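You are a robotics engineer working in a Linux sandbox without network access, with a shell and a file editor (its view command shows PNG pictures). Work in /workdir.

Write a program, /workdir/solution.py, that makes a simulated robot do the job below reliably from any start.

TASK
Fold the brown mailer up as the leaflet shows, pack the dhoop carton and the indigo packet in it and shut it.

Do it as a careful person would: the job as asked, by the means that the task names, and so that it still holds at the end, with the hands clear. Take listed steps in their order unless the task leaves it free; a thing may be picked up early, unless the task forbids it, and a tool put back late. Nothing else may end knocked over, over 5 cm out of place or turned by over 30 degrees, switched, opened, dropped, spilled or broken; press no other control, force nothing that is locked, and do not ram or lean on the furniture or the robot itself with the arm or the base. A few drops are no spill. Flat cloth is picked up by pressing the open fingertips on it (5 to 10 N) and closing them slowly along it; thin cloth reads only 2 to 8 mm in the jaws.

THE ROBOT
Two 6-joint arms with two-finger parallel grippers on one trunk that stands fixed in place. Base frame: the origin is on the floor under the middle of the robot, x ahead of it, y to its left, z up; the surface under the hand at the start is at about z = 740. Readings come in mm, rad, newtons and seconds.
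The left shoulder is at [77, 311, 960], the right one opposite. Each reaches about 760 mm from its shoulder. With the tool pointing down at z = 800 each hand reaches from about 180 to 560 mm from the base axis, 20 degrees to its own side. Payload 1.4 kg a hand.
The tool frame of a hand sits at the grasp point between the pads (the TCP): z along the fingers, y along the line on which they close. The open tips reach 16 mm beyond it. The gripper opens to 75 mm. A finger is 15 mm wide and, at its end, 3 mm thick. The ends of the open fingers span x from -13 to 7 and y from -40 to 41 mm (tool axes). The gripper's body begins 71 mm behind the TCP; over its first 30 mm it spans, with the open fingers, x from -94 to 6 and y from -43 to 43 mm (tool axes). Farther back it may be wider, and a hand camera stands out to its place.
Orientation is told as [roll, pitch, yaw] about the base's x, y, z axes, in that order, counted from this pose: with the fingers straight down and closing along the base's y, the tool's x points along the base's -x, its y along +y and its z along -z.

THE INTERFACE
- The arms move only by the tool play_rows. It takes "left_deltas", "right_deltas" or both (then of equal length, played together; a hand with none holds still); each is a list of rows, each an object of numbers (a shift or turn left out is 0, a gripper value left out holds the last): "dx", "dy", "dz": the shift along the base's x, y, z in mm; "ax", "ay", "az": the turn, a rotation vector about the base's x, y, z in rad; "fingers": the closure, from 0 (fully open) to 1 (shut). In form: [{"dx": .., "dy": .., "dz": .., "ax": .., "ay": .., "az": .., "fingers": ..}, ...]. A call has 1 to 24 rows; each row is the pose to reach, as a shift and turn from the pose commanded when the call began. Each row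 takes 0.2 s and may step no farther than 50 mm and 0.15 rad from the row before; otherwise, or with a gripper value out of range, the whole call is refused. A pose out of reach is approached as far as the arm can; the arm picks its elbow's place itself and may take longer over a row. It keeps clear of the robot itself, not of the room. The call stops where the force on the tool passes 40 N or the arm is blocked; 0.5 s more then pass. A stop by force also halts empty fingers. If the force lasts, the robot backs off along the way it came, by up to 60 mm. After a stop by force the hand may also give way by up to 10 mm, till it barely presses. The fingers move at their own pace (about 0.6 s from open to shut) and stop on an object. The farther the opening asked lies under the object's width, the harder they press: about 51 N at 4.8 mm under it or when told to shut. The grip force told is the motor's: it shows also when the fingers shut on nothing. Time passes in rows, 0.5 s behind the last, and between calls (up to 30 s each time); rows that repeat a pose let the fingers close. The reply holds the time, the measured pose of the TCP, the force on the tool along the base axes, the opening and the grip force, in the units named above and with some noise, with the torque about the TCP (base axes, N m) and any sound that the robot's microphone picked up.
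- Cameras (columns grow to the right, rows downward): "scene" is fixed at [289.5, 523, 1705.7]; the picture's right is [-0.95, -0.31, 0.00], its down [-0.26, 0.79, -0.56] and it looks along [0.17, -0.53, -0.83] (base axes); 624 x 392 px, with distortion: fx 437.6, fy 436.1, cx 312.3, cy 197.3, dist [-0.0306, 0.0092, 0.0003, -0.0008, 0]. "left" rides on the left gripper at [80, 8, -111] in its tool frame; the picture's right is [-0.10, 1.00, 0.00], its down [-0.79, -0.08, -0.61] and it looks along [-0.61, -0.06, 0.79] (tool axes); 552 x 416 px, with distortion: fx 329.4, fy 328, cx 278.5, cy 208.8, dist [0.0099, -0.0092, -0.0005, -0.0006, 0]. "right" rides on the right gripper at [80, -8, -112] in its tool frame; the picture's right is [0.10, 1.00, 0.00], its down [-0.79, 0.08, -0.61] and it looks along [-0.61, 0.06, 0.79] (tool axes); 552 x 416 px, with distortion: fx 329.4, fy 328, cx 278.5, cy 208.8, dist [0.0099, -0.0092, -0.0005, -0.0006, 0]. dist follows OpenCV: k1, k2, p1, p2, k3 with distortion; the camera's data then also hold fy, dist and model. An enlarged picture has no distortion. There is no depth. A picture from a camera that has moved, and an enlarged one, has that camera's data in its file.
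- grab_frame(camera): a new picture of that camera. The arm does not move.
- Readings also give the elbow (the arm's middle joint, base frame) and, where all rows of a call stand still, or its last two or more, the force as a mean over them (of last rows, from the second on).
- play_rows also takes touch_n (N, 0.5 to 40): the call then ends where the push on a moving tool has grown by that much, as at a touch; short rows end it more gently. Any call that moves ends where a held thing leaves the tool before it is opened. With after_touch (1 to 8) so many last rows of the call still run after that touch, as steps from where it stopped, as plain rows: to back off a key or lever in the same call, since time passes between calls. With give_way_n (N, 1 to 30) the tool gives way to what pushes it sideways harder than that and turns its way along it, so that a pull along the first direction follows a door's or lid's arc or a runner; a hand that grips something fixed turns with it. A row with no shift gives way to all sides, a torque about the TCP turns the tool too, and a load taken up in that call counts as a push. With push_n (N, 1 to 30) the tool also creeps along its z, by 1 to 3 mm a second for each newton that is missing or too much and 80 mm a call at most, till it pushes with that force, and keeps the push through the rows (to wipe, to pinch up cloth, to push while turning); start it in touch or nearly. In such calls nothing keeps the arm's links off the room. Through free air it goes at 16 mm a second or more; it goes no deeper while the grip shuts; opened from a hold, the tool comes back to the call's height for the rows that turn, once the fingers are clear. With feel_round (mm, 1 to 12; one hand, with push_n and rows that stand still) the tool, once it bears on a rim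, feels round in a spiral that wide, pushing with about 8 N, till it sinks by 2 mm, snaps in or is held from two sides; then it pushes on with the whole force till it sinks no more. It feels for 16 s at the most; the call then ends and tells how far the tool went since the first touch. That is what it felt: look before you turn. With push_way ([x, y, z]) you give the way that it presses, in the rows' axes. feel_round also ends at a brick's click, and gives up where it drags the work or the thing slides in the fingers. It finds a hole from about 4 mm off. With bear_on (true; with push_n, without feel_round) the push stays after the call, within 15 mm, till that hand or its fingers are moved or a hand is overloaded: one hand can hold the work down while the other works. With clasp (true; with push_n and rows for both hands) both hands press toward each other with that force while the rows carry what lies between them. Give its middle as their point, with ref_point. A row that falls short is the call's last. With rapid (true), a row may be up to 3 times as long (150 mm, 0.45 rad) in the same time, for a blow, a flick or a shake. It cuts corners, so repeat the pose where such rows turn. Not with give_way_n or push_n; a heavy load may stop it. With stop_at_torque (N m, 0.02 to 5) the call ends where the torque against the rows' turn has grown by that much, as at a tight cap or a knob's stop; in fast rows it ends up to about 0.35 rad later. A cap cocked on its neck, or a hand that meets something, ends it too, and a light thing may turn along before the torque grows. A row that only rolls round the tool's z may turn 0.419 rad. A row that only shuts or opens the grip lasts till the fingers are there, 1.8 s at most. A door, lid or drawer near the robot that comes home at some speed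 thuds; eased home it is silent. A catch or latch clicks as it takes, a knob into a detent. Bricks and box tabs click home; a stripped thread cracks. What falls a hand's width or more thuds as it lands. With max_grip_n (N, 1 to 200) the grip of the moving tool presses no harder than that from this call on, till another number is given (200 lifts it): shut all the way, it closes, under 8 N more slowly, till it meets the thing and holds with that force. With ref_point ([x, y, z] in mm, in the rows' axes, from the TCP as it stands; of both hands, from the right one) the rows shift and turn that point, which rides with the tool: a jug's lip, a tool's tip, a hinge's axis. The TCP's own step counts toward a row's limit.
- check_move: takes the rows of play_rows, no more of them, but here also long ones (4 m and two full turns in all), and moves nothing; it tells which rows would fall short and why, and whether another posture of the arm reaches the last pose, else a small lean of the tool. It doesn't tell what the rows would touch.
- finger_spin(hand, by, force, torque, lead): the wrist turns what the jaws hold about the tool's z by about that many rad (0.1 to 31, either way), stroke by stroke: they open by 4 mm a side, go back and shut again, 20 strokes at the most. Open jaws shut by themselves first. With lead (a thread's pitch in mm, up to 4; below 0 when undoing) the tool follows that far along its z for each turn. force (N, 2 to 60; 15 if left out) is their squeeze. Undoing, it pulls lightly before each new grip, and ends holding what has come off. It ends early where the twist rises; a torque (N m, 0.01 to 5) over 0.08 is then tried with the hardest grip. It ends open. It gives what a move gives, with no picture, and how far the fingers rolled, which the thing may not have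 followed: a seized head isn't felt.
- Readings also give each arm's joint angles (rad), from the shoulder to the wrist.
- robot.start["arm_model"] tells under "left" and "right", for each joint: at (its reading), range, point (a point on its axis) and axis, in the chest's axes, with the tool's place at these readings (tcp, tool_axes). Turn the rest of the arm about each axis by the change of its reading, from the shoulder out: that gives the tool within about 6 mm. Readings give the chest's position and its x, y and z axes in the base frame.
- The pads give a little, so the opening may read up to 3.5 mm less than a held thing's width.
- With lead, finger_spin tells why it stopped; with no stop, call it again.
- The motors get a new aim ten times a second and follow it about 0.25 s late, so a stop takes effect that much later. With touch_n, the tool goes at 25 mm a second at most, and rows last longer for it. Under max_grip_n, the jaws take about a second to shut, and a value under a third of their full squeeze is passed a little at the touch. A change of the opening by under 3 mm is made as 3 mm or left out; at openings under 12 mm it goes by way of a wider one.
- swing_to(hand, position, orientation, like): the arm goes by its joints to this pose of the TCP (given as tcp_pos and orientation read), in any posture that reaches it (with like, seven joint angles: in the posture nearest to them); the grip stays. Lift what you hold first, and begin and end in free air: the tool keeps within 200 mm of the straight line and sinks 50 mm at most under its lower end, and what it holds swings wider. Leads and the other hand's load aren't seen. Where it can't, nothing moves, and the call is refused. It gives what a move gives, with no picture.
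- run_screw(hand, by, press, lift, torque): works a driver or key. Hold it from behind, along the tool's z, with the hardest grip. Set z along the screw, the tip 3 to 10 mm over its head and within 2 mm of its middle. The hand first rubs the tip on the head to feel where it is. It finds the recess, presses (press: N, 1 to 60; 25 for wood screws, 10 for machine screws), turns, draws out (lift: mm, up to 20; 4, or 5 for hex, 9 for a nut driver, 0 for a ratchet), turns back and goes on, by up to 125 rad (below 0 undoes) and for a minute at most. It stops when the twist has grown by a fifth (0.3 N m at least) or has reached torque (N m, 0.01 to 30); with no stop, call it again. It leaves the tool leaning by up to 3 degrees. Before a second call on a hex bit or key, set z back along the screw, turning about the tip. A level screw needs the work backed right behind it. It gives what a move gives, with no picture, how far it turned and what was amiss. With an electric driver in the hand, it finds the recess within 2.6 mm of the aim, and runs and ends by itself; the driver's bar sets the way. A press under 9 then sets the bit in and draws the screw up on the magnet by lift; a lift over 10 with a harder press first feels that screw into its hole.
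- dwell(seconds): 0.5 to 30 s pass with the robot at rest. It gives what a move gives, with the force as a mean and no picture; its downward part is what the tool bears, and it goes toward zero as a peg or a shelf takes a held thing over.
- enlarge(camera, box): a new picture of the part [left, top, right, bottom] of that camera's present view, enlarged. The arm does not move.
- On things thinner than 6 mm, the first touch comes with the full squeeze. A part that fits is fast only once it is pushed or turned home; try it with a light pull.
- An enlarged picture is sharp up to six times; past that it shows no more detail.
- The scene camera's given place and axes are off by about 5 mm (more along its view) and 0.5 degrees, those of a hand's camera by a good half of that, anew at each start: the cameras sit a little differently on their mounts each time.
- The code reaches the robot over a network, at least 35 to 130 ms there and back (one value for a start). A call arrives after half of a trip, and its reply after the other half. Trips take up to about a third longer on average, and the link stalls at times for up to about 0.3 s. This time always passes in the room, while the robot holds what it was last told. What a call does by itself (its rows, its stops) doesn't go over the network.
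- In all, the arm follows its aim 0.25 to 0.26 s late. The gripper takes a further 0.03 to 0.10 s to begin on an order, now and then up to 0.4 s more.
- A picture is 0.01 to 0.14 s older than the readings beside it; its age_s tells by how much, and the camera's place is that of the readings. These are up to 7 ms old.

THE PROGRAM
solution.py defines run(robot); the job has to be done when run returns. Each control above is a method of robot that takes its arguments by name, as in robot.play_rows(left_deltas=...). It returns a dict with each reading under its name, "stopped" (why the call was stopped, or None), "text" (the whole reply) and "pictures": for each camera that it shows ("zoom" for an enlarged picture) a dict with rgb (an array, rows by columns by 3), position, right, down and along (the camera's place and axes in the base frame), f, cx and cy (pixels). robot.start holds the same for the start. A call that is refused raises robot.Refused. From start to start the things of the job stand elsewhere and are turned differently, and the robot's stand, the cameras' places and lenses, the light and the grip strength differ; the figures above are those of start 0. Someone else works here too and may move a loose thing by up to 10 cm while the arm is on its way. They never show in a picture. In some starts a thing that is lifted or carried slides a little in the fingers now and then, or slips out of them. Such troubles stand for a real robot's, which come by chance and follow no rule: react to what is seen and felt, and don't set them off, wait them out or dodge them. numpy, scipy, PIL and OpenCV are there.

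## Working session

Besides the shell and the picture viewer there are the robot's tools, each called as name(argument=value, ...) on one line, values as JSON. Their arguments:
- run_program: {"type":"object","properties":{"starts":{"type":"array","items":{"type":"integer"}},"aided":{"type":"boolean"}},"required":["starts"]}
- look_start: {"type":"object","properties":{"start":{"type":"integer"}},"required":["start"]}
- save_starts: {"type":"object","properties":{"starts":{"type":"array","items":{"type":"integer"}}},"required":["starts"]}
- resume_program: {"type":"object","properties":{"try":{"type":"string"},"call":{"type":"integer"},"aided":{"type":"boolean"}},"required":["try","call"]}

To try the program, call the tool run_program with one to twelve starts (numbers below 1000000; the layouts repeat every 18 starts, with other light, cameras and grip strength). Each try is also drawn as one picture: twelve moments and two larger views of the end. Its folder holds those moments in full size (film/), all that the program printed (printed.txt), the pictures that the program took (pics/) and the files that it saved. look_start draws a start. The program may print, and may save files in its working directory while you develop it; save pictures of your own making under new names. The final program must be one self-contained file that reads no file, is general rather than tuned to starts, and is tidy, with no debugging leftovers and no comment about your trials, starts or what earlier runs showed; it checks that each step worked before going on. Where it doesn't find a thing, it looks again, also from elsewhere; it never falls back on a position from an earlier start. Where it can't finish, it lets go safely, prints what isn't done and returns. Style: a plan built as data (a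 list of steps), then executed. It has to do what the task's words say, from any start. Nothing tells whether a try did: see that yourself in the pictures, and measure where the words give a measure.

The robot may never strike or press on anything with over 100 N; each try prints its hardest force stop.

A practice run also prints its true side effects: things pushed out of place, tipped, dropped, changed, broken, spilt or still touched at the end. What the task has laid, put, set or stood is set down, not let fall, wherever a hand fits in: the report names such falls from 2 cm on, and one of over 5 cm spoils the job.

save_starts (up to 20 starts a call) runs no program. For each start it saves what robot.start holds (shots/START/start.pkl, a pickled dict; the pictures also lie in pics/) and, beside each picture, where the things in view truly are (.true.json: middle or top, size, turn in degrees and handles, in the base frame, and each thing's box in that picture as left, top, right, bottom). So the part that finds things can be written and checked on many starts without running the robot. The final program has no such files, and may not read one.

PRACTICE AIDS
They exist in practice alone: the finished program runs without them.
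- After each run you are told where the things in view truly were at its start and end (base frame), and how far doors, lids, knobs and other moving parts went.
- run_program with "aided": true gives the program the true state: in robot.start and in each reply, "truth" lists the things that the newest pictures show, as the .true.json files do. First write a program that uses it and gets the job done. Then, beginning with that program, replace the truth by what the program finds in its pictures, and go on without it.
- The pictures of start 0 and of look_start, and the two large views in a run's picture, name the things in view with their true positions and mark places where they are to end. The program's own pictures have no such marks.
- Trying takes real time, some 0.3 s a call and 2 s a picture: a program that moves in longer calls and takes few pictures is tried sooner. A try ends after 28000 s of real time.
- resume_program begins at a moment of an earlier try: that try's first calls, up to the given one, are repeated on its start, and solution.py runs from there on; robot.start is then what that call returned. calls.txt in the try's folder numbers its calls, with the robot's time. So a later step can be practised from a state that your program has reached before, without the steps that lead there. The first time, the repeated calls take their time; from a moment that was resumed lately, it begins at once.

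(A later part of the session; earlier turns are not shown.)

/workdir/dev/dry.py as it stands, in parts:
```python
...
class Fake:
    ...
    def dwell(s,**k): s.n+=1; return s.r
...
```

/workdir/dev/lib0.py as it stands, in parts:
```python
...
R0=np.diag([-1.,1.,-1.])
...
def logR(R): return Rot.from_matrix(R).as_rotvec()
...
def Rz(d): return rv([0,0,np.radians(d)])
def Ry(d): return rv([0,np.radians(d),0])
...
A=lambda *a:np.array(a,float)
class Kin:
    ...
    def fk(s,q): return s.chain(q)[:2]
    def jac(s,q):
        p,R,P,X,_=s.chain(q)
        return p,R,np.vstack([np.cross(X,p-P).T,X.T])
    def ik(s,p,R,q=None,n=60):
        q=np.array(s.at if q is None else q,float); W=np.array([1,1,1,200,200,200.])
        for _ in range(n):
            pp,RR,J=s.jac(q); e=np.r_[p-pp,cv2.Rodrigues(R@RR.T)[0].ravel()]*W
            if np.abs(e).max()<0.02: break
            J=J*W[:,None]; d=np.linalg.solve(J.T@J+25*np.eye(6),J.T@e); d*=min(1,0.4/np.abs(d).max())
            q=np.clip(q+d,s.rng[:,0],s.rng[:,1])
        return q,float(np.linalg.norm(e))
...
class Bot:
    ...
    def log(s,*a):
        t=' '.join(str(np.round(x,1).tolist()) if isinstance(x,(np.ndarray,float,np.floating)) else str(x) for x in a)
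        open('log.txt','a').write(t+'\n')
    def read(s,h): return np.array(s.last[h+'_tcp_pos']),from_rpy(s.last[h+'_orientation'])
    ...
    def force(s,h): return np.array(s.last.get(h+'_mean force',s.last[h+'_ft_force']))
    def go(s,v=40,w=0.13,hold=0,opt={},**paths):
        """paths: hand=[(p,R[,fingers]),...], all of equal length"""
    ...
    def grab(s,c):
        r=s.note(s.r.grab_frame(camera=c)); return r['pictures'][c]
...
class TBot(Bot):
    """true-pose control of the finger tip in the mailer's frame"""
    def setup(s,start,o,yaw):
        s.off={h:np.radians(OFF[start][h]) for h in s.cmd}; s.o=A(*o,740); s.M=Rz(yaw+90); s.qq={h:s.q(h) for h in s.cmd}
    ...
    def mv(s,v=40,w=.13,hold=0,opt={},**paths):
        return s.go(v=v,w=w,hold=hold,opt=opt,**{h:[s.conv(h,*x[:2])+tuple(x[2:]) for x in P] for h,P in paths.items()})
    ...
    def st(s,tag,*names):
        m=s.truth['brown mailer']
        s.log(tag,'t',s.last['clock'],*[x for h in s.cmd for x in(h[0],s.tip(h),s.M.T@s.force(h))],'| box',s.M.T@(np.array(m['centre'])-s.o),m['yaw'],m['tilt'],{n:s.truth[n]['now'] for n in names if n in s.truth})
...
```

```bash
cd /workdir; d=$(ls -d runs/* | tail -1); cat $d/log.txt; python3 - $d <<'E'
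import sys; sys.path.insert(0,'dev')
from lib0 import *
np.set_printoptions(suppress=True,linewidth=200,precision=2)
D,m=pickle.load(open(sys.argv[1]+'/k.pkl','rb')); k=Kin(m['left'],A(0,0,960.2)); X=[];T=[];Z=[]
for cmd,rd,q,f,t,tip in D:
    qc,_=k.ik(*cmd,q); qr,_=k.ik(*rd,q); p,R,J=k.jac(qr); J[:3]/=1000
    X.append(qc-qr); T.append(-J.T@np.r_[f,t]); Z.append(np.r_[tip,f])
X=np.array(X);T=np.array(T)
for j in range(6):
    K=X[:,j]@T[:,j]/(X[:,j]@X[:,j]); print(j,'K',K.round(1),'res',(T[:,j]-K*X[:,j]).std().round(3),'rms',np.sqrt((T[:,j]**2).mean()).round(2), np.polyfit(X[:,j],T[:,j],1))
print(np.array(Z)[::2])
E
```

```text
STOP stopped in row 3 (left hand): the force on the tool passed its limit at 40 N (the readings are from after the 
  >> stops so far: 1, the hardest at 40 N
  >> stops so far: 1, the hardest at 40 N
  >> stops so far: 1, the hardest at 40 N
  >> stops so far: 1, the hardest at 40 N
  >> stops so far: 1, the hardest at 40 N
  >> stops so far: 1, the hardest at 40 N
  >> stops so far: 1, the hardest at 40 N
  >> stops so far: 1, the hardest at 40 N
  >> stops so far: 1, the hardest at 40 N
  >> stops so far: 1, the hardest at 40 N
  >> stops so far: 1, the hardest at 40 N
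  >> stops so far: 1, the hardest at 40 N
  >> stops so far: 1, the hardest at 40 N
  >> stops so far: 1, the hardest at 40 N
  >> stops so far: 1, the hardest at 40 N
  >> stops so far: 1, the hardest at 40 N
  >> stops so far: 1, the hardest at 40 N
  >> stops so far: 1, the hardest at 40 N
  >> stops so far: 1, the hardest at 40 N
  >> stops so far: 1, the hardest at 40 N
  >> stops so far: 1, the hardest at 40 N
  >> stops so far: 1, the hardest at 40 N
  >> stops so far: 1, the hardest at 40 N
  >> stops so far: 1, the hardest at 40 N
  >> stops so far: 1, the hardest at 40 N
  >> stops so far: 1, the hardest at 40 N
  >> stops so far: 1, the hardest at 40 N
  >> stops so far: 1, the hardest at 40 N
  >> stops so far: 1, the hardest at 40 N
  >> stops so far: 1, the hardest at 40 N
0 K 39.2 res 0.497 rms 0.79 [64.49  0.53]
1 K 80.5 res 1.128 rms 3.21 [53.66  1.13]
2 K 65.6 res 0.654 rms 1.62 [86.62 -0.54]
3 K 10.8 res 0.633 rms 0.93 [12.17  0.1 ]
4 K 8.2 res 0.164 rms 0.24 [7.89 0.06]
5 K 4.9 res 0.07 rms 0.12 [ 4.47 -0.01]
[[-98.73 197.57   0.52  -4.92  -2.02  19.75]
 [-98.46 197.01  -1.    -3.83   0.3   24.31]
 [-98.73 197.26  -1.06  -4.77  -1.71  29.1 ]
 [-98.27 198.04  -1.46  -3.21  -4.9   26.89]
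 [-98.48 197.35  -1.05  -1.58  -4.33  23.86]
 [-98.57 196.96  -0.38  -0.73  -0.07  10.54]
 [-98.21 198.14  -0.88  -4.25  -4.36  19.67]
 [111.72 227.27   0.76   0.37   1.91   6.91]
 [111.49 227.83   0.65   4.11   2.23   6.72]
 [111.81 227.63   1.13   2.61   1.86   5.83]
 [111.62 227.14   0.56   2.76   3.53   7.08]
 [112.06 226.86   1.35  -3.11   0.15   4.08]
 [112.16 227.45   1.29   2.93   1.13   2.49]
 [112.1  226.23   0.93  -5.75   1.64   7.92]]
```

```bash
cd /workdir && ls dev runs
```

```text
dev:
blank.py
cal.py
cal2.py
dry.py
e1.py
e2.py
e3.py
e4.py
e5.py
e6.py
fitcol.py
g.py
lib0.py
mont.py
probe_arm.pkl
probe_body.pkl
rect.py

runs:
002_start17
003_start17
004_start0
005_start13
005_start5
005_start7
006_start5
007_start5
008_start5
009_start5
010_start5
011_start8
012_start5
013_start5
014_start5
015_start5
```

```bash
cd /workdir && cat dev/lib0.py && cat dev/dry.py && cat dev/e5.py
```

```text
import numpy as np, cv2, pickle, time
from scipy.spatial.transform import Rotation as Rot
R0=np.diag([-1.,1.,-1.])
def rv(v): return Rot.from_rotvec(v).as_matrix()
def logR(R): return Rot.from_matrix(R).as_rotvec()
def from_rpy(o): return Rot.from_euler('xyz',o).as_matrix()@R0
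def to_rpy(R): return Rot.from_matrix(R@R0).as_euler('xyz')
def Rz(d): return rv([0,0,np.radians(d)])
def Ry(d): return rv([0,np.radians(d),0])
def Rx(d): return rv([np.radians(d),0,0])
A=lambda *a:np.array(a,float)
class Kin:
    def __init__(s,m,chest):
        idx=[0,1,3,4,5,6]; s.idx=idx
        s.at=np.array(m['at'])[idx]; s.rng=np.array(m['range'])[idx]
        s.pt=np.array(m['point'])[idx]+chest; s.ax=np.array(m['axis'])[idx]; s.ax/=np.linalg.norm(s.ax,axis=1)[:,None]
        s.tcp=np.array(m['tcp'])+chest; s.R=Rot.from_matrix(np.array(m['tool_axes']).T).as_matrix()
    def chain(s,q):
        R=np.eye(3); t=np.zeros(3); P=[];X=[];F=[]
        for i in range(6):
            P.append(R@s.pt[i]+t); X.append(R@s.ax[i])
            Ri=cv2.Rodrigues(s.ax[i]*(q[i]-s.at[i]))[0]
            t=R@(s.pt[i]-Ri@s.pt[i])+t; R=R@Ri; F.append((R,t))
        return R@s.tcp+t,R@s.R,np.array(P),np.array(X),F
    def fk(s,q): return s.chain(q)[:2]
    def jac(s,q):
        p,R,P,X,_=s.chain(q)
        return p,R,np.vstack([np.cross(X,p-P).T,X.T])
    def ik(s,p,R,q=None,n=60):
        q=np.array(s.at if q is None else q,float); W=np.array([1,1,1,200,200,200.])
        for _ in range(n):
            pp,RR,J=s.jac(q); e=np.r_[p-pp,cv2.Rodrigues(R@RR.T)[0].ravel()]*W
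            if np.abs(e).max()<0.02: break
            J=J*W[:,None]; d=np.linalg.solve(J.T@J+25*np.eye(6),J.T@e); d*=min(1,0.4/np.abs(d).max())
            q=np.clip(q+d,s.rng[:,0],s.rng[:,1])
        return q,float(np.linalg.norm(e))
def project(c,P):
    d=np.asarray(P,float)-c['position']; z=d@c['along']; x=d@c['right']/z; y=d@c['down']/z
    if 'dist' in c:
        k1,k2,p1,p2,k3=c['dist']; r=x*x+y*y; g=1+r*(k1+r*(k2+r*k3))
        x,y=x*g+2*p1*x*y+p2*(r+2*x*x),y*g+p1*(r+2*y*y)+2*p2*x*y
    return np.stack([x*c['f']+c['cx'],y*c.get('fy',c['f'])+c['cy']],-1),z
class Bot:
    def __init__(s,robot,state=None):
        s.r=robot; s.last=robot.start; s.lines=[]; s.n=0
        s.cmd={h:s.read(h) for h in ('left','right')}
        s.truth={}
        s.note(robot.start)
        if 'arm_model' in robot.start:
            s.kin={h:Kin(robot.start['arm_model'][h],np.array(robot.start['chest position'])) for h in s.cmd}
    def note(s,r):
        if 'left_tcp_pos' in r: s.last=r
        for t in r.get('truth',[]): s.truth[t['name'].replace('brown mailer ','')]=t
        return r
    def log(s,*a):
        t=' '.join(str(np.round(x,1).tolist()) if isinstance(x,(np.ndarray,float,np.floating)) else str(x) for x in a)
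        open('log.txt','a').write(t+'\n')
    def read(s,h): return np.array(s.last[h+'_tcp_pos']),from_rpy(s.last[h+'_orientation'])
    def q(s,h): return np.array(s.last[h+'_joint angles'])[[0,1,3,4,5,6]]
    def force(s,h): return np.array(s.last.get(h+'_mean force',s.last[h+'_ft_force']))
    def go(s,v=40,w=0.13,hold=0,opt={},**paths):
        """paths: hand=[(p,R[,fingers]),...], all of equal length"""
        H=list(paths); rows={h:[] for h in H}; cur={h:s.cmd[h] for h in H}
        for k in range(len(paths[H[0]])):
            n=1
            for h in H:
                p,R=paths[h][k][:2]
                n=max(n,int(np.ceil(np.linalg.norm(p-cur[h][0])/v)),int(np.ceil(np.linalg.norm(logR(R@cur[h][1].T))/w)))
            for h in H:
                p,R=paths[h][k][:2]; f=paths[h][k][2] if len(paths[h][k])>2 else None
                d=logR(R@cur[h][1].T)
                for i in range(1,n+1): rows[h].append((cur[h][0]+(p-cur[h][0])*i/n,rv(d*i/n)@cur[h][1],f))
                cur[h]=(p,R)
        for h in H: rows[h]+=[rows[h][-1]]*hold
        for a in range(0,len(rows[H[0]]),24):
            kw={}
            for h in H:
                L=[]
                for p,R,f in rows[h][a:a+24]:
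                    d=p-s.cmd[h][0]; e=logR(R@s.cmd[h][1].T)
                    r=dict(zip(('dx','dy','dz','ax','ay','az'),map(float,np.r_[d,e])))
                    if f is not None: r['fingers']=float(f)
                    L.append(r)
                kw[h+'_deltas']=L
            r=s.note(s.r.play_rows(**kw,**opt)); s.n+=1
            if r['stopped']:
                s.log('STOP',r['stopped'][:110])
                for h in H:
                    pts=[s.cmd[h]]+[x[:2] for x in rows[h][a:a+24]]; m=s.read(h)[0]; best=None
                    for (p0,Ra),(p1,Rb) in zip(pts,pts[1:]):
                        t=np.clip((m-p0)@(p1-p0)/max((p1-p0)@(p1-p0),1e-9),0,1); c=p0+t*(p1-p0); e=np.linalg.norm(c-m)
                        if best is None or e<best[0]: best=(e,c,rv(t*logR(Rb@Ra.T))@Ra)
                    s.cmd[h]=best[1:]
                return r
            for h in H: s.cmd[h]=rows[h][a:a+24][-1][:2]
            extra=[l for l in r['text'].split('\n') if not l.startswith(('clock','left_','right_','chest','left joints','right joints'))]
            if extra: s.log('  >>',' | '.join(extra)[:300])
            for h in H:
                if h+' hand out of reach' in r['text']: s.cmd[h]=s.read(h); return r
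        return r
    def grab(s,c):
        r=s.note(s.r.grab_frame(camera=c)); return r['pictures'][c]
    def zoom(s,c,box):
        r=s.note(s.r.enlarge(camera=c,box=[float(b) for b in box])); return r['pictures']['zoom']
    def zoom_at(s,P,half,name=None):
        c=s.r.start['pictures']['scene'] if not hasattr(s,'scene') else s.scene
        (x,y),z=project(c,P); w=half*c['f']/z
        p=s.zoom('scene',[max(0,x-w*1.3),max(0,y-w*.8),min(623,x+w*1.3),min(391,y+w*.8)])
        if name: cv2.imwrite(name+'.png',p['rgb'][...,::-1])
        return p
OFF={5:{'left':[0.03,-0.16,0.16,0.9,0.99,0.94],'right':[1.44,-0.85,0.63,-2.02,1.9,-1.57]},
     7:{'left':[-1.05,0.41,0.38,0.7,-2.,-0.06],'right':[0.36,-0.69,1.21,-2.17,-0.26,-0.43]}}
class TBot(Bot):
    """true-pose control of the finger tip in the mailer's frame"""
    def setup(s,start,o,yaw):
        s.off={h:np.radians(OFF[start][h]) for h in s.cmd}; s.o=A(*o,740); s.M=Rz(yaw+90); s.qq={h:s.q(h) for h in s.cmd}
    ref={'left':A(0,0,16),'right':A(0,0,16)}
    def conv(s,h,p,R):
        R=s.M@R; P=s.o+s.M@np.array(p,float)-R@s.ref[h]
        q,e=s.kin[h].ik(P,R,s.qq[h]); s.qq[h]=q
        if e>1: s.log('IK',h,e,np.array(p,float),np.degrees(q))
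        return s.kin[h].fk(q-s.off[h])
    def mv(s,v=40,w=.13,hold=0,opt={},**paths):
        return s.go(v=v,w=w,hold=hold,opt=opt,**{h:[s.conv(h,*x[:2])+tuple(x[2:]) for x in P] for h,P in paths.items()})
    def tip(s,h):
        q,_=s.kin[h].ik(*s.read(h),s.q(h)); p,R=s.kin[h].fk(q+s.off[h]); return s.M.T@(p+R@s.ref[h]-s.o)
    def W(s,*p): return s.o+s.M@A(*p)
    def st(s,tag,*names):
        m=s.truth['brown mailer']
        s.log(tag,'t',s.last['clock'],*[x for h in s.cmd for x in(h[0],s.tip(h),s.M.T@s.force(h))],'| box',s.M.T@(np.array(m['centre'])-s.o),m['yaw'],m['tilt'],{n:s.truth[n]['now'] for n in names if n in s.truth})
def tool(z,x):
    z=np.array(z,float); z/=np.linalg.norm(z); x=np.array(x,float); x=x-z*(x@z); x/=np.linalg.norm(x)
    return np.array([x,np.cross(z,x),z]).T

def spat(d,el,xs):
    """tool pointing along the level direction d, el degrees below level; x toward side xs"""
    e=np.radians(el); return tool((d[0]*np.cos(e),d[1]*np.cos(e),-np.sin(e)),xs)
def lowtip(R,w): return A(0,-np.sign(R[2,1])*(w/2+1),16)
import sys,os,json; sys.path.insert(0,'/workdir/dev')
from lib0 import *
from fitcol import spheres
n=sys.argv[1]; st=pickle.load(open(f'/workdir/shots/{n}/start.pkl','rb')); st['truth']=json.load(open(f'/workdir/shots/{n}/pics/000_scene.true.json'))['things']
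class Fake:
    Refused=Exception
    def __init__(s):
        s.start=st; s.r=dict(st); s.K={h:Kin(st['arm_model'][h],A(0,0,960.2)) for h in('left','right')}; s.q={h:s.K[h].at for h in s.K}; s.n=0
    def play_rows(s,**k):
        s.n+=1; H=[h for h in s.K if h+'_deltas' in k]; base={h:(np.array(s.r[h+'_tcp_pos']),from_rpy(s.r[h+'_orientation'])) for h in H}; s.r=dict(s.r); w=[1e9,0,1e9,1e9,None]
        for i in range(len(k[H[0]+'_deltas'])):
            for h in H:
                d=k[h+'_deltas'][i]; p=base[h][0]+[d.get(x,0) for x in('dx','dy','dz')]; R=rv([d.get(x,0) for x in('ax','ay','az')])@base[h][1]
                s.q[h],e=s.K[h].ik(p,R,s.q[h]); w[1]=max(w[1],e); s.r[h+'_tcp_pos']=p; s.r[h+'_orientation']=to_rpy(R); s.r[h+'_joint angles']=np.insert(s.q[h],2,0)
                w[3]=min(w[3],np.degrees(np.minimum(s.q[h]-s.K[h].rng[:,0],s.K[h].rng[:,1]-s.q[h]).min()))
            (a,ra,ga),(c,rc,gc)=[spheres(s.K[h],s.q[h]) for h in s.K]; D=np.linalg.norm(a[:,None]-c[None],axis=2)-ra[:,None]-rc[None]
            if D.min()<w[0]: w[0]=D.min(); i,j=np.unravel_index(D.argmin(),D.shape); w[4]=(int(ga[i]),int(gc[j]))
            for a,r in((a,ra),(c,rc)):
                d=np.stack([a[:,0]-164,np.maximum(a[:,2]-862,781-a[:,2])],1); w[2]=min(w[2],(np.linalg.norm(np.maximum(d,0),axis=1)+np.minimum(d.max(1),0)-r).min())
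        if w[0]<15 or w[1]>1 or w[2]<8 or w[3]<3: print('call',s.n,'arms %.0f ik %.0f body %.0f lim %.0f'%tuple(w[:4]),w[4])
        return s.r
    def dwell(s,**k): s.n+=1; return s.r
    def grab_frame(s,camera): s.n+=1; return {'pictures':st['pictures'],'truth':st['truth']}
    def enlarge(s,camera,box): s.n+=1; return {'pictures':{'zoom':st['pictures'][camera]}}
os.makedirs('/tmp/dry',exist_ok=True); os.chdir('/tmp/dry'); open('log.txt','w')
g={}; exec(open('/workdir/solution.py').read(),g); f=Fake(); g['run'](f); print('calls',f.n); os.system('grep IK log.txt | head')
def run(robot):
    b=TBot(robot); b.setup(5,(393,37),-84)
    b.go(right=[(A(300,-400,950),R0)])
    name='front wall'; v=30; Rb=Rz(-90)@R0
    Rr=lambda a:Ry(a)@Rb
    b.ref['left']=A(0,38,16)*np.array([1,np.sign(Rb[0,1]),1])
    b.mv(left=[(A(-50,v,100),Rr(-2),0),(A(-50,v,12),Rr(-2),0)],hold=2); b.st('above')
    b.mv(left=[(A(-50,v,-4),Rr(-2),0)],hold=3); b.grab('left'); b.st('down')
    b.mv(left=[(A(-50,v,-4),Rr(-2),1)],hold=8,opt=dict(max_grip_n=5)); b.grab('left'); b.st('shut'); b.log(b.last['left_width'],b.last['left_grip_force'])
    b.ref['left']=b.ref['left']*A(1,35/38,1)
    for a in(3,8,15,25,35):
        b.mv(left=[(A(-53,v,-8),Rr(a))],hold=1,w=.05); b.grab('left'); b.st('roll %d'%a,name); b.log(b.last['left_width'],b.last['left_grip_force'])
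    b.mv(left=[(A(-53,v,0),Rr(a),0)],hold=3,v=10); b.grab('left'); b.st('open',name)
    b.mv(left=[(A(-70,v,100),Rr(10),0)],hold=3,v=10); b.grab('left'); b.st('back',name)
    b.r.dwell(seconds=10); b.grab('left'); b.st('wait',name)
```

View /workdir/start0/pics/000_scene.png

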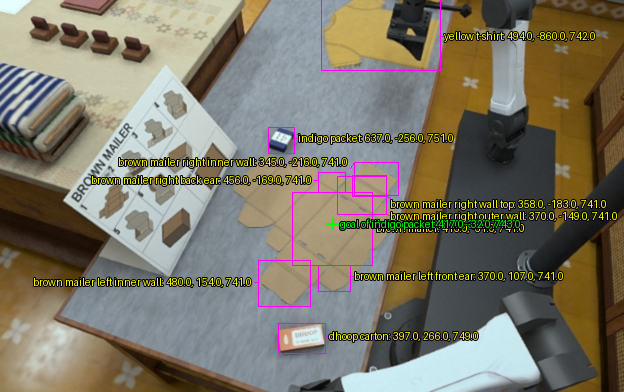

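```bash
cd /workdir && ls runs/014_start5 runs/014_start5/pics | head -50; cat runs/014_start5/log.txt; cat dev/e6.py; cat dev/blank.py; cat dev/fitcol.py | head -50
```

```text
runs/014_start5:
calls.txt
film
film.png
log.txt
pics
printed.txt
solution.py

runs/014_start5/pics:
000_left.json
000_left.png
000_right.json
000_right.png
000_scene.json
000_scene.png
005_left.json
005_left.png
008_left.json
008_left.png
010_left.json
010_left.png
012_left.json
012_left.png
015_left.json
015_left.png
017_left.json
017_left.png
019_left.json
019_left.png
021_left.json
021_left.png
024_left.json
024_left.png
027_left.json
027_left.png
above t 6.4 l [-50.5, 28.4, 15.2] [-0.2, 0.4, 1.2] r [-135.8, -426.5, 194.0] [-1.3, 0.5, -0.4] | box [0.0, 0.0, 1.0] -84.0 0 {}
down t 7.8 l [-50.3, 27.9, 4.5] [-1.3, 0.8, 6.3] r [-135.7, -426.5, 194.0] [-1.5, 0.5, -0.3] | box [0.0, 0.0, 2.0] -84.0 0 {}
shut t 15.1 l [-50.6, 27.7, 4.6] [-0.8, -0.1, 5.3] r [-135.5, -426.6, 194.1] [-1.3, 0.7, -0.4] | box [6.0, -0.6, 2.0] -84.0 0 {}
59.0 3.9
roll 3 t 16.9 l [-54.5, 28.1, 4.2] [-2.7, -0.4, 5.7] r [-135.5, -426.7, 194.1] [-0.8, 0.5, -0.3] | box [7.0, -0.7, 1.0] -84.0 0 {'front wall': 4.7}
55.9 6.2
roll 8 t 18.2 l [-54.7, 28.4, 4.1] [-6.1, 3.9, 7.1] r [-135.4, -426.7, 194.1] [-1.0, 1.1, -0.5] | box [7.0, -0.7, 1.0] -84.0 0 {'front wall': 9.6}
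55.9 6.1
roll 15 t 20.2 l [-52.8, 27.2, 1.0] [-2.1, 2.4, 4.4] r [-135.4, -426.7, 194.1] [-0.5, 0.9, -0.3] | box [5.0, -0.5, 2.0] -84.0 0 {'front wall': 0.0}
39.3 0.2
roll 25 t 21.9 l [-51.1, 27.6, -3.7] [-2.4, 2.7, -0.3] r [-135.3, -426.7, 194.1] [-2.6, 0.5, -0.5] | box [3.0, -0.3, 2.0] -84.0 0 {'front wall': 0.0}
15.1 0.1
roll 35 t 23.6 l [-52.7, 29.7, -6.3] [-1.7, 1.4, 0.8] r [-135.3, -426.7, 194.1] [-1.7, 1.7, 0.3] | box [3.0, -0.3, 2.0] -84.0 0 {'front wall': -0.0}
0.4 0.1
open t 25.1 l [-65.8, 33.3, 8.7] [1.0, -2.0, 1.1] r [-135.3, -426.7, 194.1] [-1.0, 0.7, -0.1] | box [7.2, 1.3, 2.0] -85.0 0 {'front wall': 0.0}
back t 28.4 l [-70.9, 32.3, 98.2] [2.1, -2.0, -0.5] r [-135.1, -426.7, 194.0] [-0.9, 0.5, -0.2] | box [7.2, 1.3, 2.0] -85.0 0 {'front wall': 0.0}
wait t 28.4 l [-70.9, 32.3, 98.2] [2.1, -2.0, -0.5] r [-135.1, -426.7, 194.0] [-0.9, 0.5, -0.2] | box [7.2, 1.3, 2.0] -85.0 0 {'front wall': 0.0}
def run(robot):
    b=TBot(robot); b.setup(5,(393,37),-84); D=[]; rng=np.random.default_rng(0)
    b.go(right=[(A(300,-400,950),R0)])
    for R,p in((Rz(-90)@R0,A(-100,200,0)),(Rx(-30)@R0,A(110,230,0))):
        b.mv(left=[(p+A(0,0,100),R,1),(p+A(0,0,10),R,1)],hold=2)
        for k in range(14):
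            d=A(rng.uniform(-6,6),rng.uniform(-6,6),-rng.uniform(8,22)); 
            b.mv(left=[(p+d,rv(rng.uniform(-.02,.02,3))@R,1)],hold=5)
            D.append((b.cmd['left'],b.read('left'),b.q('left'),b.force('left'),np.array(b.last['left_wrist_torque']),b.tip('left')))
        b.mv(left=[(p+A(0,0,100),R,1)])
    pickle.dump((D,robot.start['arm_model']),open('k.pkl','wb'))
import numpy as np, cv2
# half outline (v>=0) of the flat blank, from the front notch to the tuck flap
HALF=[(-111,0),(-113,6),(-117,9.5),(-121.4,10.5),(-121.4,90),(-119.4,90),(-117.5,117),(-103.5,141.5),(-63,141.5),(-59.3,137.5),(-59.3,90),None,
 (-57.5,97),(-57.5,158.4),(-53.3,158.4),(-50.5,226.5),(50.5,226.5),(53.3,158.4),(57.5,158.4),(57.5,97),None,
 (59.3,90),(59.3,137.5),(63,141.5),(103.5,141.5),(117.5,117),(119.4,90),None,(123.5,82.2),(125,91),(129,101),(135.5,110),(144,118.5),(155,127.5),(169.5,137.5),(203.5,137.5),(222.8,82.2),(229.5,82.2),(229.5,77),(266,77),(274.5,75.3),(281.5,70.6),(286.3,63.5),(288,55),(288,0)]
def outline(step=4):
    P=[];N=[]
    segs=[(a,b) for a,b in zip(HALF,HALF[1:]) if a and b]
    for u0,u1 in((17.5,41.5),(-41.5,-17.5)):
        pass
    for a,b in segs:
        a=np.array(a,float);b=np.array(b,float);L=np.linalg.norm(b-a)
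        if L<7: continue
        if abs(abs(a[0])-58.4)<1.2 and abs(abs(b[0])-58.4)<1.2 and max(a[1],b[1])<159:
            if max(a[1],b[1])<150: continue
            a[1]=max(a[1],143);b[1]=max(b[1],143);L=np.linalg.norm(b-a)
        n=max(1,int(L/step)); t=(b-a)/L
        for i in range(n):
            p=a+(b-a)*(i+.5)/n
            for s in(1,-1): P.append((p[0],s*p[1],0)); N.append((-t[1],s*t[0],0))
    return np.array(P),np.array(N)
import sys,re; sys.path.insert(0,'dev')
from lib0 import *
from scipy.optimize import least_squares
np.set_printoptions(suppress=True,linewidth=200,precision=1)
def first(t,key):
    m=re.search(r'\(row (\d+): ([^;]*); short by ([\d.]+)',t)
    return (int(m[1]),float(m[3])) if m and key in m[2] else None
def spheres(k,q):
    p,R,P,X,F=k.chain(q); T=lambda *a:p+R@A(*a)
    ax=X[4]; w=T(-44.6,0,-166)   # j5 axis meets the tool axis
    ax=ax*np.sign((P[4]-w)@ax)
    G=[([T(0,0,10),T(-4,0,-2)],7),([T(-12,0,-22),T(-30,0,-30)],15),([T(-20,0,-55),T(-45,0,-55),T(-70,0,-60)],24),
       ([T(x,y,-76) for x in(-10,-45,-80) for y in(-28,0,28)],16),([T(-44.6,0,z) for z in(-100,-125,-150,-175)],31),
       ([T(80,0,-118)],16),([T(x,0,-120) for x in(0,20,40,60)],6),([w+ax*45,w+ax*65],32),
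       ([P[3],(P[3]+w+ax*55)/2+ax*20],38),([P[3]+(P[2]-P[3])*t for t in(.15,.3,.45,.6,.8)],36)]
    return np.array([c for g,r in G for c in g]),np.array([r for g,r in G for c in g],float),np.array([i for i,(g,r) in enumerate(G) for c in g])
if __name__=='__main__':
    o,m,q0=pickle.load(open('dev/probe_arm.pkl','rb')); K={h:Kin(m[h],A(0,0,960.2)) for h in m}; D=[]
    for L,qr,t in o:
        f=first(t,'other arm')
        if not f or f[0]<2: continue
        p,R=L[f[0]-1]; q,e=K['left'].ik(p+A(0,min(f[1],14),0),R,q0['left'])
        if e>1: continue
        a,ra,ga=spheres(K['left'],q); c,rc,gc=spheres(K['right'],qr); D.append(np.linalg.norm(a[:,None]-c[None],axis=2)-ra[:,None]-rc[None])
    D=np.array(D); print(len(D),len(o)); mn=D.reshape(len(D),-1); print('raw',np.percentile(mn.min(1),[2,10,25,50,75,90,98]))
    i=mn.argmin(1); A_,B_=ga[i//len(ga)],ga[i%len(ga)]
    for g in range(10): s=(A_==g)|(B_==g); print(g,s.sum(),np.percentile(mn.min(1)[s],[10,50,90]) if s.any() else '')
    r=least_squares(lambda x:np.r_[(D-x[ga][:,None]-x[ga][None]).reshape(len(D),-1).min(1),(x-5)*.5],np.zeros(10),loss='soft_l1',f_scale=4); print(r.x,np.percentile(r.fun[:-10],[2,10,25,50,75,90,98]))
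    o,m,q0=pickle.load(open('dev/probe_body.pkl','rb')); k=Kin(m['left'],A(0,0,960.2)); out=[]
    for P,t in o[300:]:
        f=first(t,'body')
        if not f or f[0]<2: continue
        p,R=P['left'][f[0]-1]; q,e=k.ik(p+A(min(f[1],11),0,0),R,q0['left']); a,ra,ga=spheres(k,q); out.append((a,ra))
    def sd(x,a,ra):
        d=np.stack([a[:,0]-x[0],np.maximum(a[:,2]-x[2],x[1]-a[:,2])],1); return (np.linalg.norm(np.maximum(d,0),axis=1)+np.minimum(d.max(1),0)-ra).min()
    r=least_squares(lambda x:[sd(x,*s) for s in out],[150,880,920],loss='soft_l1',f_scale=3); print(len(out),r.x,np.percentile(r.fun,[2,10,25,50,75,90,98]))
```

```bash
cd /workdir && python3 - <<'E'
s=open('dev/lib0.py').read()
s=s.replace("""    def conv(s,h,p,R):
        R=s.M@R; P=s.o+s.M@np.array(p,float)-R@s.ref[h]
        q,e=s.kin[h].ik(P,R,s.qq[h]); s.qq[h]=q
        if e>1: s.log('IK',h,e,np.array(p,float),np.degrees(q))
        return s.kin[h].fk(q-s.off[h])
""","""    KJ=A(70,80,80,11,9,5)
    def conv(s,h,p,R,F=None):
        R=s.M@R; P=s.o+s.M@np.array(p,float)-R@s.ref[h]
        q,e=s.kin[h].ik(P,R,s.qq[h]); s.qq[h]=q
        if e>1: s.log('IK',h,e,np.array(p,float),np.degrees(q))
        if F is not None:
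            F=s.M@np.array(F,float); J=s.kin[h].jac(q)[2]
            q=q+J.T@np.r_[F,np.cross(R@s.ref[h],F)]/1000/s.KJ
        return s.kin[h].fk(q-s.off[h])
""")
s=s.replace("{h:[s.conv(h,*x[:2])+tuple(x[2:]) for x in P]","{h:[s.conv(h,*x[:2],*x[3:4])+tuple(x[2:3]) for x in P]")
s=s.replace("'left joints','right joints'))]","'left joints','right joints','stops so far'))]")
s=s.replace("""    def W(s,*p)""","""    def ori(s,h):
        q,_=s.kin[h].ik(*s.read(h),s.q(h)); return s.M.T@s.kin[h].fk(q+s.off[h])[1]
    def W(s,*p)""")
open('dev/lib0.py','w').write(s)
E
cat > dev/e7.py <<'E'
def run(robot):
    b=TBot(robot); b.setup(5,(393,37),-84)
    b.go(right=[(A(300,-400,950),R0)])
    name='front wall'; v=40; Rb=Rz(-90)@R0
    Rr=lambda a:Ry(a)@Rb
    def S(t):
        b.grab('left'); b.st(t,name); b.log('   w',b.last['left_width'],b.last['left_grip_force'],'rot',np.degrees(logR(b.ori('left')@Rb.T)))
    b.ref['left']=A(0,38,16)*np.array([1,np.sign(Rb[0,1]),1])
    b.mv(left=[(A(-49,v,100),Rr(-2),0),(A(-49,v,12),Rr(-2),0)],hold=2)
    b.mv(left=[(A(-49,v,3),Rr(-2),0),(A(-49,v,3),Rr(-3),0,(0,0,-18))],hold=3,v=10); S('down')
    b.mv(left=[(A(-49,v,3),Rr(-3),1,(0,0,-18))],hold=2,opt=dict(max_grip_n=9)); S('shut')
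    w=b.last['left_width']
    b.ref['left']=b.ref['left']*A(1,(w/2+1)/38,1); p=b.tip('left'); p[2]=3
    for a in(5,12,20,30,42):
        b.mv(left=[(p,Rr(a),None,(0,0,-18))],hold=1,w=.05); S('roll %d'%a)
    b.mv(left=[(p,Rr(a),0,(0,0,-5))],hold=3,v=10); S('open')
    b.mv(left=[(p+A(20,0,100),Rr(20),0)],hold=3,v=10); S('back')
    b.r.dwell(seconds=10); S('wait')
E
cat dev/lib0.py dev/e7.py > solution.py; python3 dev/dry.py 5
```

```text
calls 22
```

run_program(starts=[5], aided=true)

```text
start 5: the program ran to its end; ended at 40 s after 22 calls; force stops 0; side effects: none; picture: runs/016_start5/film.png
truly, at the start (base frame, mm): brown mailer middle [393.0, 37.0, 741.0], turned -84.0 degrees; dhoop carton middle [391.0, 367.0, 749.0], turned 173.0 degrees; brown mailer inside top [397.0, 37.0, 743.0], turned -84.0 degrees; indigo packet middle [427.0, -303.0, 751.0], turned -109.0 degrees; brown mailer left wall top middle [376.0, 198.0, 741.0], turned to 0.0 degrees (shut 90.0, open 0.0); brown mailer left inner wall middle [373.0, 233.0, 741.0], turned to 0.0 degrees (shut 90.0, open 0.0); brown mailer left outer wall middle [380.0, 162.0, 741.0], turned to -0.0 degrees (shut 90.0, open 0.0); brown mailer left front ear middle [294.0, 142.0, 741.0], turned to -0.0 degrees (shut 90.0, open 0.0); brown mailer right front ear middle [317.0, -86.0, 741.0], turned to -0.0 degrees (shut 90.0, open 0.0); brown mailer left back ear middle [468.0, 160.0, 741.0], turned to 0.0 degrees (shut 90.0, open 0.0); brown mailer front wall middle [304.0, 28.0, 741.0], turned to 0.0 degrees (shut 90.0, open 0.0); brown mailer right outer wall middle [406.0, -88.0, 741.0], turned to -0.0 degrees (shut 90.0, open 0.0); brown mailer right wall top middle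 [409.0, -124.0, 741.0], turned to 0.0 degrees (shut 90.0, open 0.0); brown mailer right inner wall middle [413.0, -159.0, 741.0], turned to 0.0 degrees (shut 90.0, open 0.0); brown mailer back wall middle [481.0, 46.0, 741.0], turned to -0.0 degrees (shut 90.0, open 0.0); brown mailer left lid wing middle [558.0, 161.0, 741.0], turned to 0.0 degrees (shut 90.0, open 0.0)
truly, at the end (base frame, mm): brown mailer middle [397.0, 37.0, 742.0], turned -84.0 degrees; dhoop carton middle [391.0, 367.0, 749.0], turned 173.0 degrees; brown mailer inside top [401.0, 37.0, 743.0], turned -84.0 degrees; indigo packet middle [427.0, -303.0, 751.0], turned -109.0 degrees; brown mailer front wall middle [309.0, 28.0, 742.0], turned to 0.0 degrees (shut 90.0, open 0.0); brown mailer left front ear middle [299.0, 143.0, 742.0], turned to 0.1 degrees (shut 90.0, open 0.0); brown mailer left outer wall middle [385.0, 162.0, 742.0], turned to 0.0 degrees (shut 90.0, open 0.0); brown mailer left wall top middle [381.0, 198.0, 742.0], turned to 0.0 degrees (shut 90.0, open 0.0); brown mailer right front ear middle [321.0, -86.0, 742.0], turned to 0.0 degrees (shut 90.0, open 0.0); brown mailer back wall middle [486.0, 45.0, 742.0], turned to -0.0 degrees (shut 90.0, open 0.0); brown mailer left inner wall middle [378.0, 233.0, 742.0], turned to 0.0 degrees (shut 90.0, open 0.0); brown mailer left back ear middle [473.0, 160.0, 742.0], turned to 0.0 degrees (shut 90.0, open 0.0); brown mailer right outer wall middle [409.0, -89.0, 742.0], turned to -0.0 degrees (shut 90.0, open 0.0); brown mailer right wall top middle [413.0, -124.0, 742.0], turned to 0.0 degrees (shut 90.0, open 0.0); brown mailer right back ear middle [495.0, -69.0, 742.0], turned to 0.0 degrees (shut 90.0, open 0.0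); brown mailer right inner wall middle [416.0, -159.0, 742.0], turned to 0.0 degrees (shut 90.0, open 0.0)
truly, parts that move: brown mailer left wall top turns from 90 (shut) to 0 (open) degrees: 0 at the start, 0 to 0 on the way, 0 at the end; brown mailer left inner wall turns from 90 (shut) to 0 (open) degrees: 0 at the start, 0 to 0 on the way, 0 at the end; brown mailer left outer wall turns from 90 (shut) to 0 (open) degrees: -0 at the start, -0 to -0 on the way, 0 at the end; brown mailer left front ear turns from 90 (shut) to 0 (open) degrees: -0 at the start, -0 to 0.1 on the way, 0.1 at the end; brown mailer right front ear turns from 90 (shut) to 0 (open) degrees: -0 at the start, -0 to -0 on the way, 0 at the end; brown mailer left back ear turns from 90 (shut) to 0 (open) degrees: 0 at the start, 0 to 0 on the way, 0 at the end; brown mailer front wall turns from 90 (shut) to 0 (open) degrees: 0 at the start, -0.2 to 0 on the way, 0 at the end; brown mailer right outer wall turns from 90 (shut) to 0 (open) degrees: -0 at the start, -0 to -0 on the way, -0 at the end
```

```bash
cd /workdir && d=$(ls -d runs/* | tail -1); echo $d; cat $d/log.txt | sed 's/ r \[.*\] | box/ | box/'
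```

```text
runs/016_start5
down t 8.8 l [-51.7, 38.1, 4.1] [5.9, -1.9, 19.0] | box [0.0, 0.0, 2.0] -84.0 0 {'front wall': -0.2}
   w 74.5 0.0 rot [-1.0, -1.1, 0.1]
shut t 14.9 l [-60.3, 37.5, 2.3] [1.2, 0.3, 19.1] | box [-2.0, 0.2, 2.0] -84.0 0 {'front wall': -0.0}
   w 25.8 6.1 rot [-1.3, 0.7, 0.3]
roll 5 t 16.7 l [-74.5, 36.6, 2.0] [0.3, 2.0, 16.8] | box [-5.1, -0.5, 2.0] -84.0 0 {'front wall': 0.0}
   w 0.0 2.6 rot [0.0, 2.8, -0.7]
roll 12 t 18.0 l [-74.1, 36.6, 0.6] [0.8, 1.4, 15.5] | box [-5.1, -0.5, 2.0] -84.0 0 {'front wall': 0.0}
   w 0.0 0.1 rot [-0.1, 9.7, -1.5]
roll 20 t 19.3 l [-72.8, 37.5, -1.4] [-1.8, 3.0, 16.0] | box [-5.1, -0.5, 2.0] -84.0 0 {'front wall': 0.0}
   w 0.0 0.1 rot [0.0, 17.6, -1.9]
roll 30 t 20.8 l [-73.2, 37.2, -3.3] [-0.9, 0.6, 15.6] | box [-5.1, -0.5, 2.0] -84.0 0 {'front wall': 0.0}
   w 0.0 0.2 rot [-0.4, 27.7, -2.9]
roll 42 t 22.6 l [-73.8, 37.7, -5.7] [-1.0, 1.1, 16.2] | box [-5.1, -0.5, 2.0] -84.0 0 {'front wall': 0.0}
   w 0.0 0.0 rot [-0.7, 39.0, -4.2]
open t 25.1 l [-99.9, 39.4, 21.6] [-4.2, 1.4, 8.9] | box [-5.1, -0.5, 2.0] -84.0 0 {'front wall': 0.0}
   w 73.9 0.0 rot [0.8, 46.0, 0.8]
back t 28.8 l [-65.0, 38.1, 99.8] [0.5, -0.0, -0.9] | box [4.0, -0.4, 2.0] -84.0 0 {'front wall': 0.0}
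   w 74.8 0.0 rot [0.0, 20.6, 0.1]
wait t 28.8 l [-65.0, 38.1, 99.8] [0.5, -0.0, -0.9] | box [4.0, -0.4, 2.0] -84.0 0 {'front wall': 0.0}
   w 74.8 0.0 rot [0.0, 20.6, 0.1]
```

```bash
cd /workdir && python3 - <<'E'
s=open('dev/lib0.py').read()
s=s.replace("""    def W(s,*p)""","""    def recentre(s,c='left'):
        s.grab(c); m=s.truth['brown mailer']; s.o=A(*m['centre'][:2],740); s.M=Rz(m['yaw']+90)
    def W(s,*p)""")
open('dev/lib0.py','w').write(s)
E
cat > dev/e7.py <<'E'
def run(robot):
    b=TBot(robot); b.setup(5,(393,37),-84)
    b.go(right=[(A(300,-400,950),R0)])
    name='front wall'; v=40; Rb=Rz(-90)@R0; sg=np.sign(Rb[0,1])
    Rr=lambda a:Ry(a)@Rb
    def S(t):
        b.grab('left'); m=b.truth['brown mailer']
        b.log(t,b.tip('left'),b.M.T@b.force('left'),'box',b.M.T@(np.array(m['centre'])-b.o),m['tilt'],'ang',b.truth[name]['now'],'w',b.last['left_width'],b.last['left_grip_force'],'rot',np.degrees(logR(b.ori('left')@Rb.T)))
    for grip,F in((7,18),(14,25)):
        b.ref['left']=A(0,15*sg,16)
        b.mv(left=[(A(-72,v,100),Rr(-3),0),(A(-72,v,12),Rr(-3),0)],hold=2)
        b.mv(left=[(A(-72,v,2),Rr(-3),0),(A(-72,v,2),Rr(-4),0,(0,0,-F))],hold=3,v=10); S('down')
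        b.mv(left=[(A(-72,v,2),Rr(-4),1,(0,0,-F))],hold=0,opt=dict(max_grip_n=grip)); S('shut')
        w=b.last['left_width']
        b.ref['left']=A(0,(w/2+1)*sg,16); p=b.tip('left'); p[2]=3; S('A')
        for a in(3,10,18,30,42):
            b.mv(left=[(p,Rr(a),None,(0,0,-F))],hold=1,w=.05); S('roll %d'%a)
            if b.last['left_width']<30: break
        b.mv(left=[(p+A(0,0,2),Rr(a),None,(0,0,0))],hold=1,v=10)
        b.mv(left=[(p+A(0,0,2),Rr(a),0.0)],hold=1,v=10); S('open')
        b.mv(left=[(p+A(20,0,100),Rr(10),0)],hold=3,v=10); S('back')
        if b.truth[name]['now']>2: break
        b.recentre()
    b.r.dwell(seconds=10); S('wait')
E
cat dev/lib0.py dev/e7.py > solution.py; python3 dev/dry.py 5
```

```text
calls 47
```

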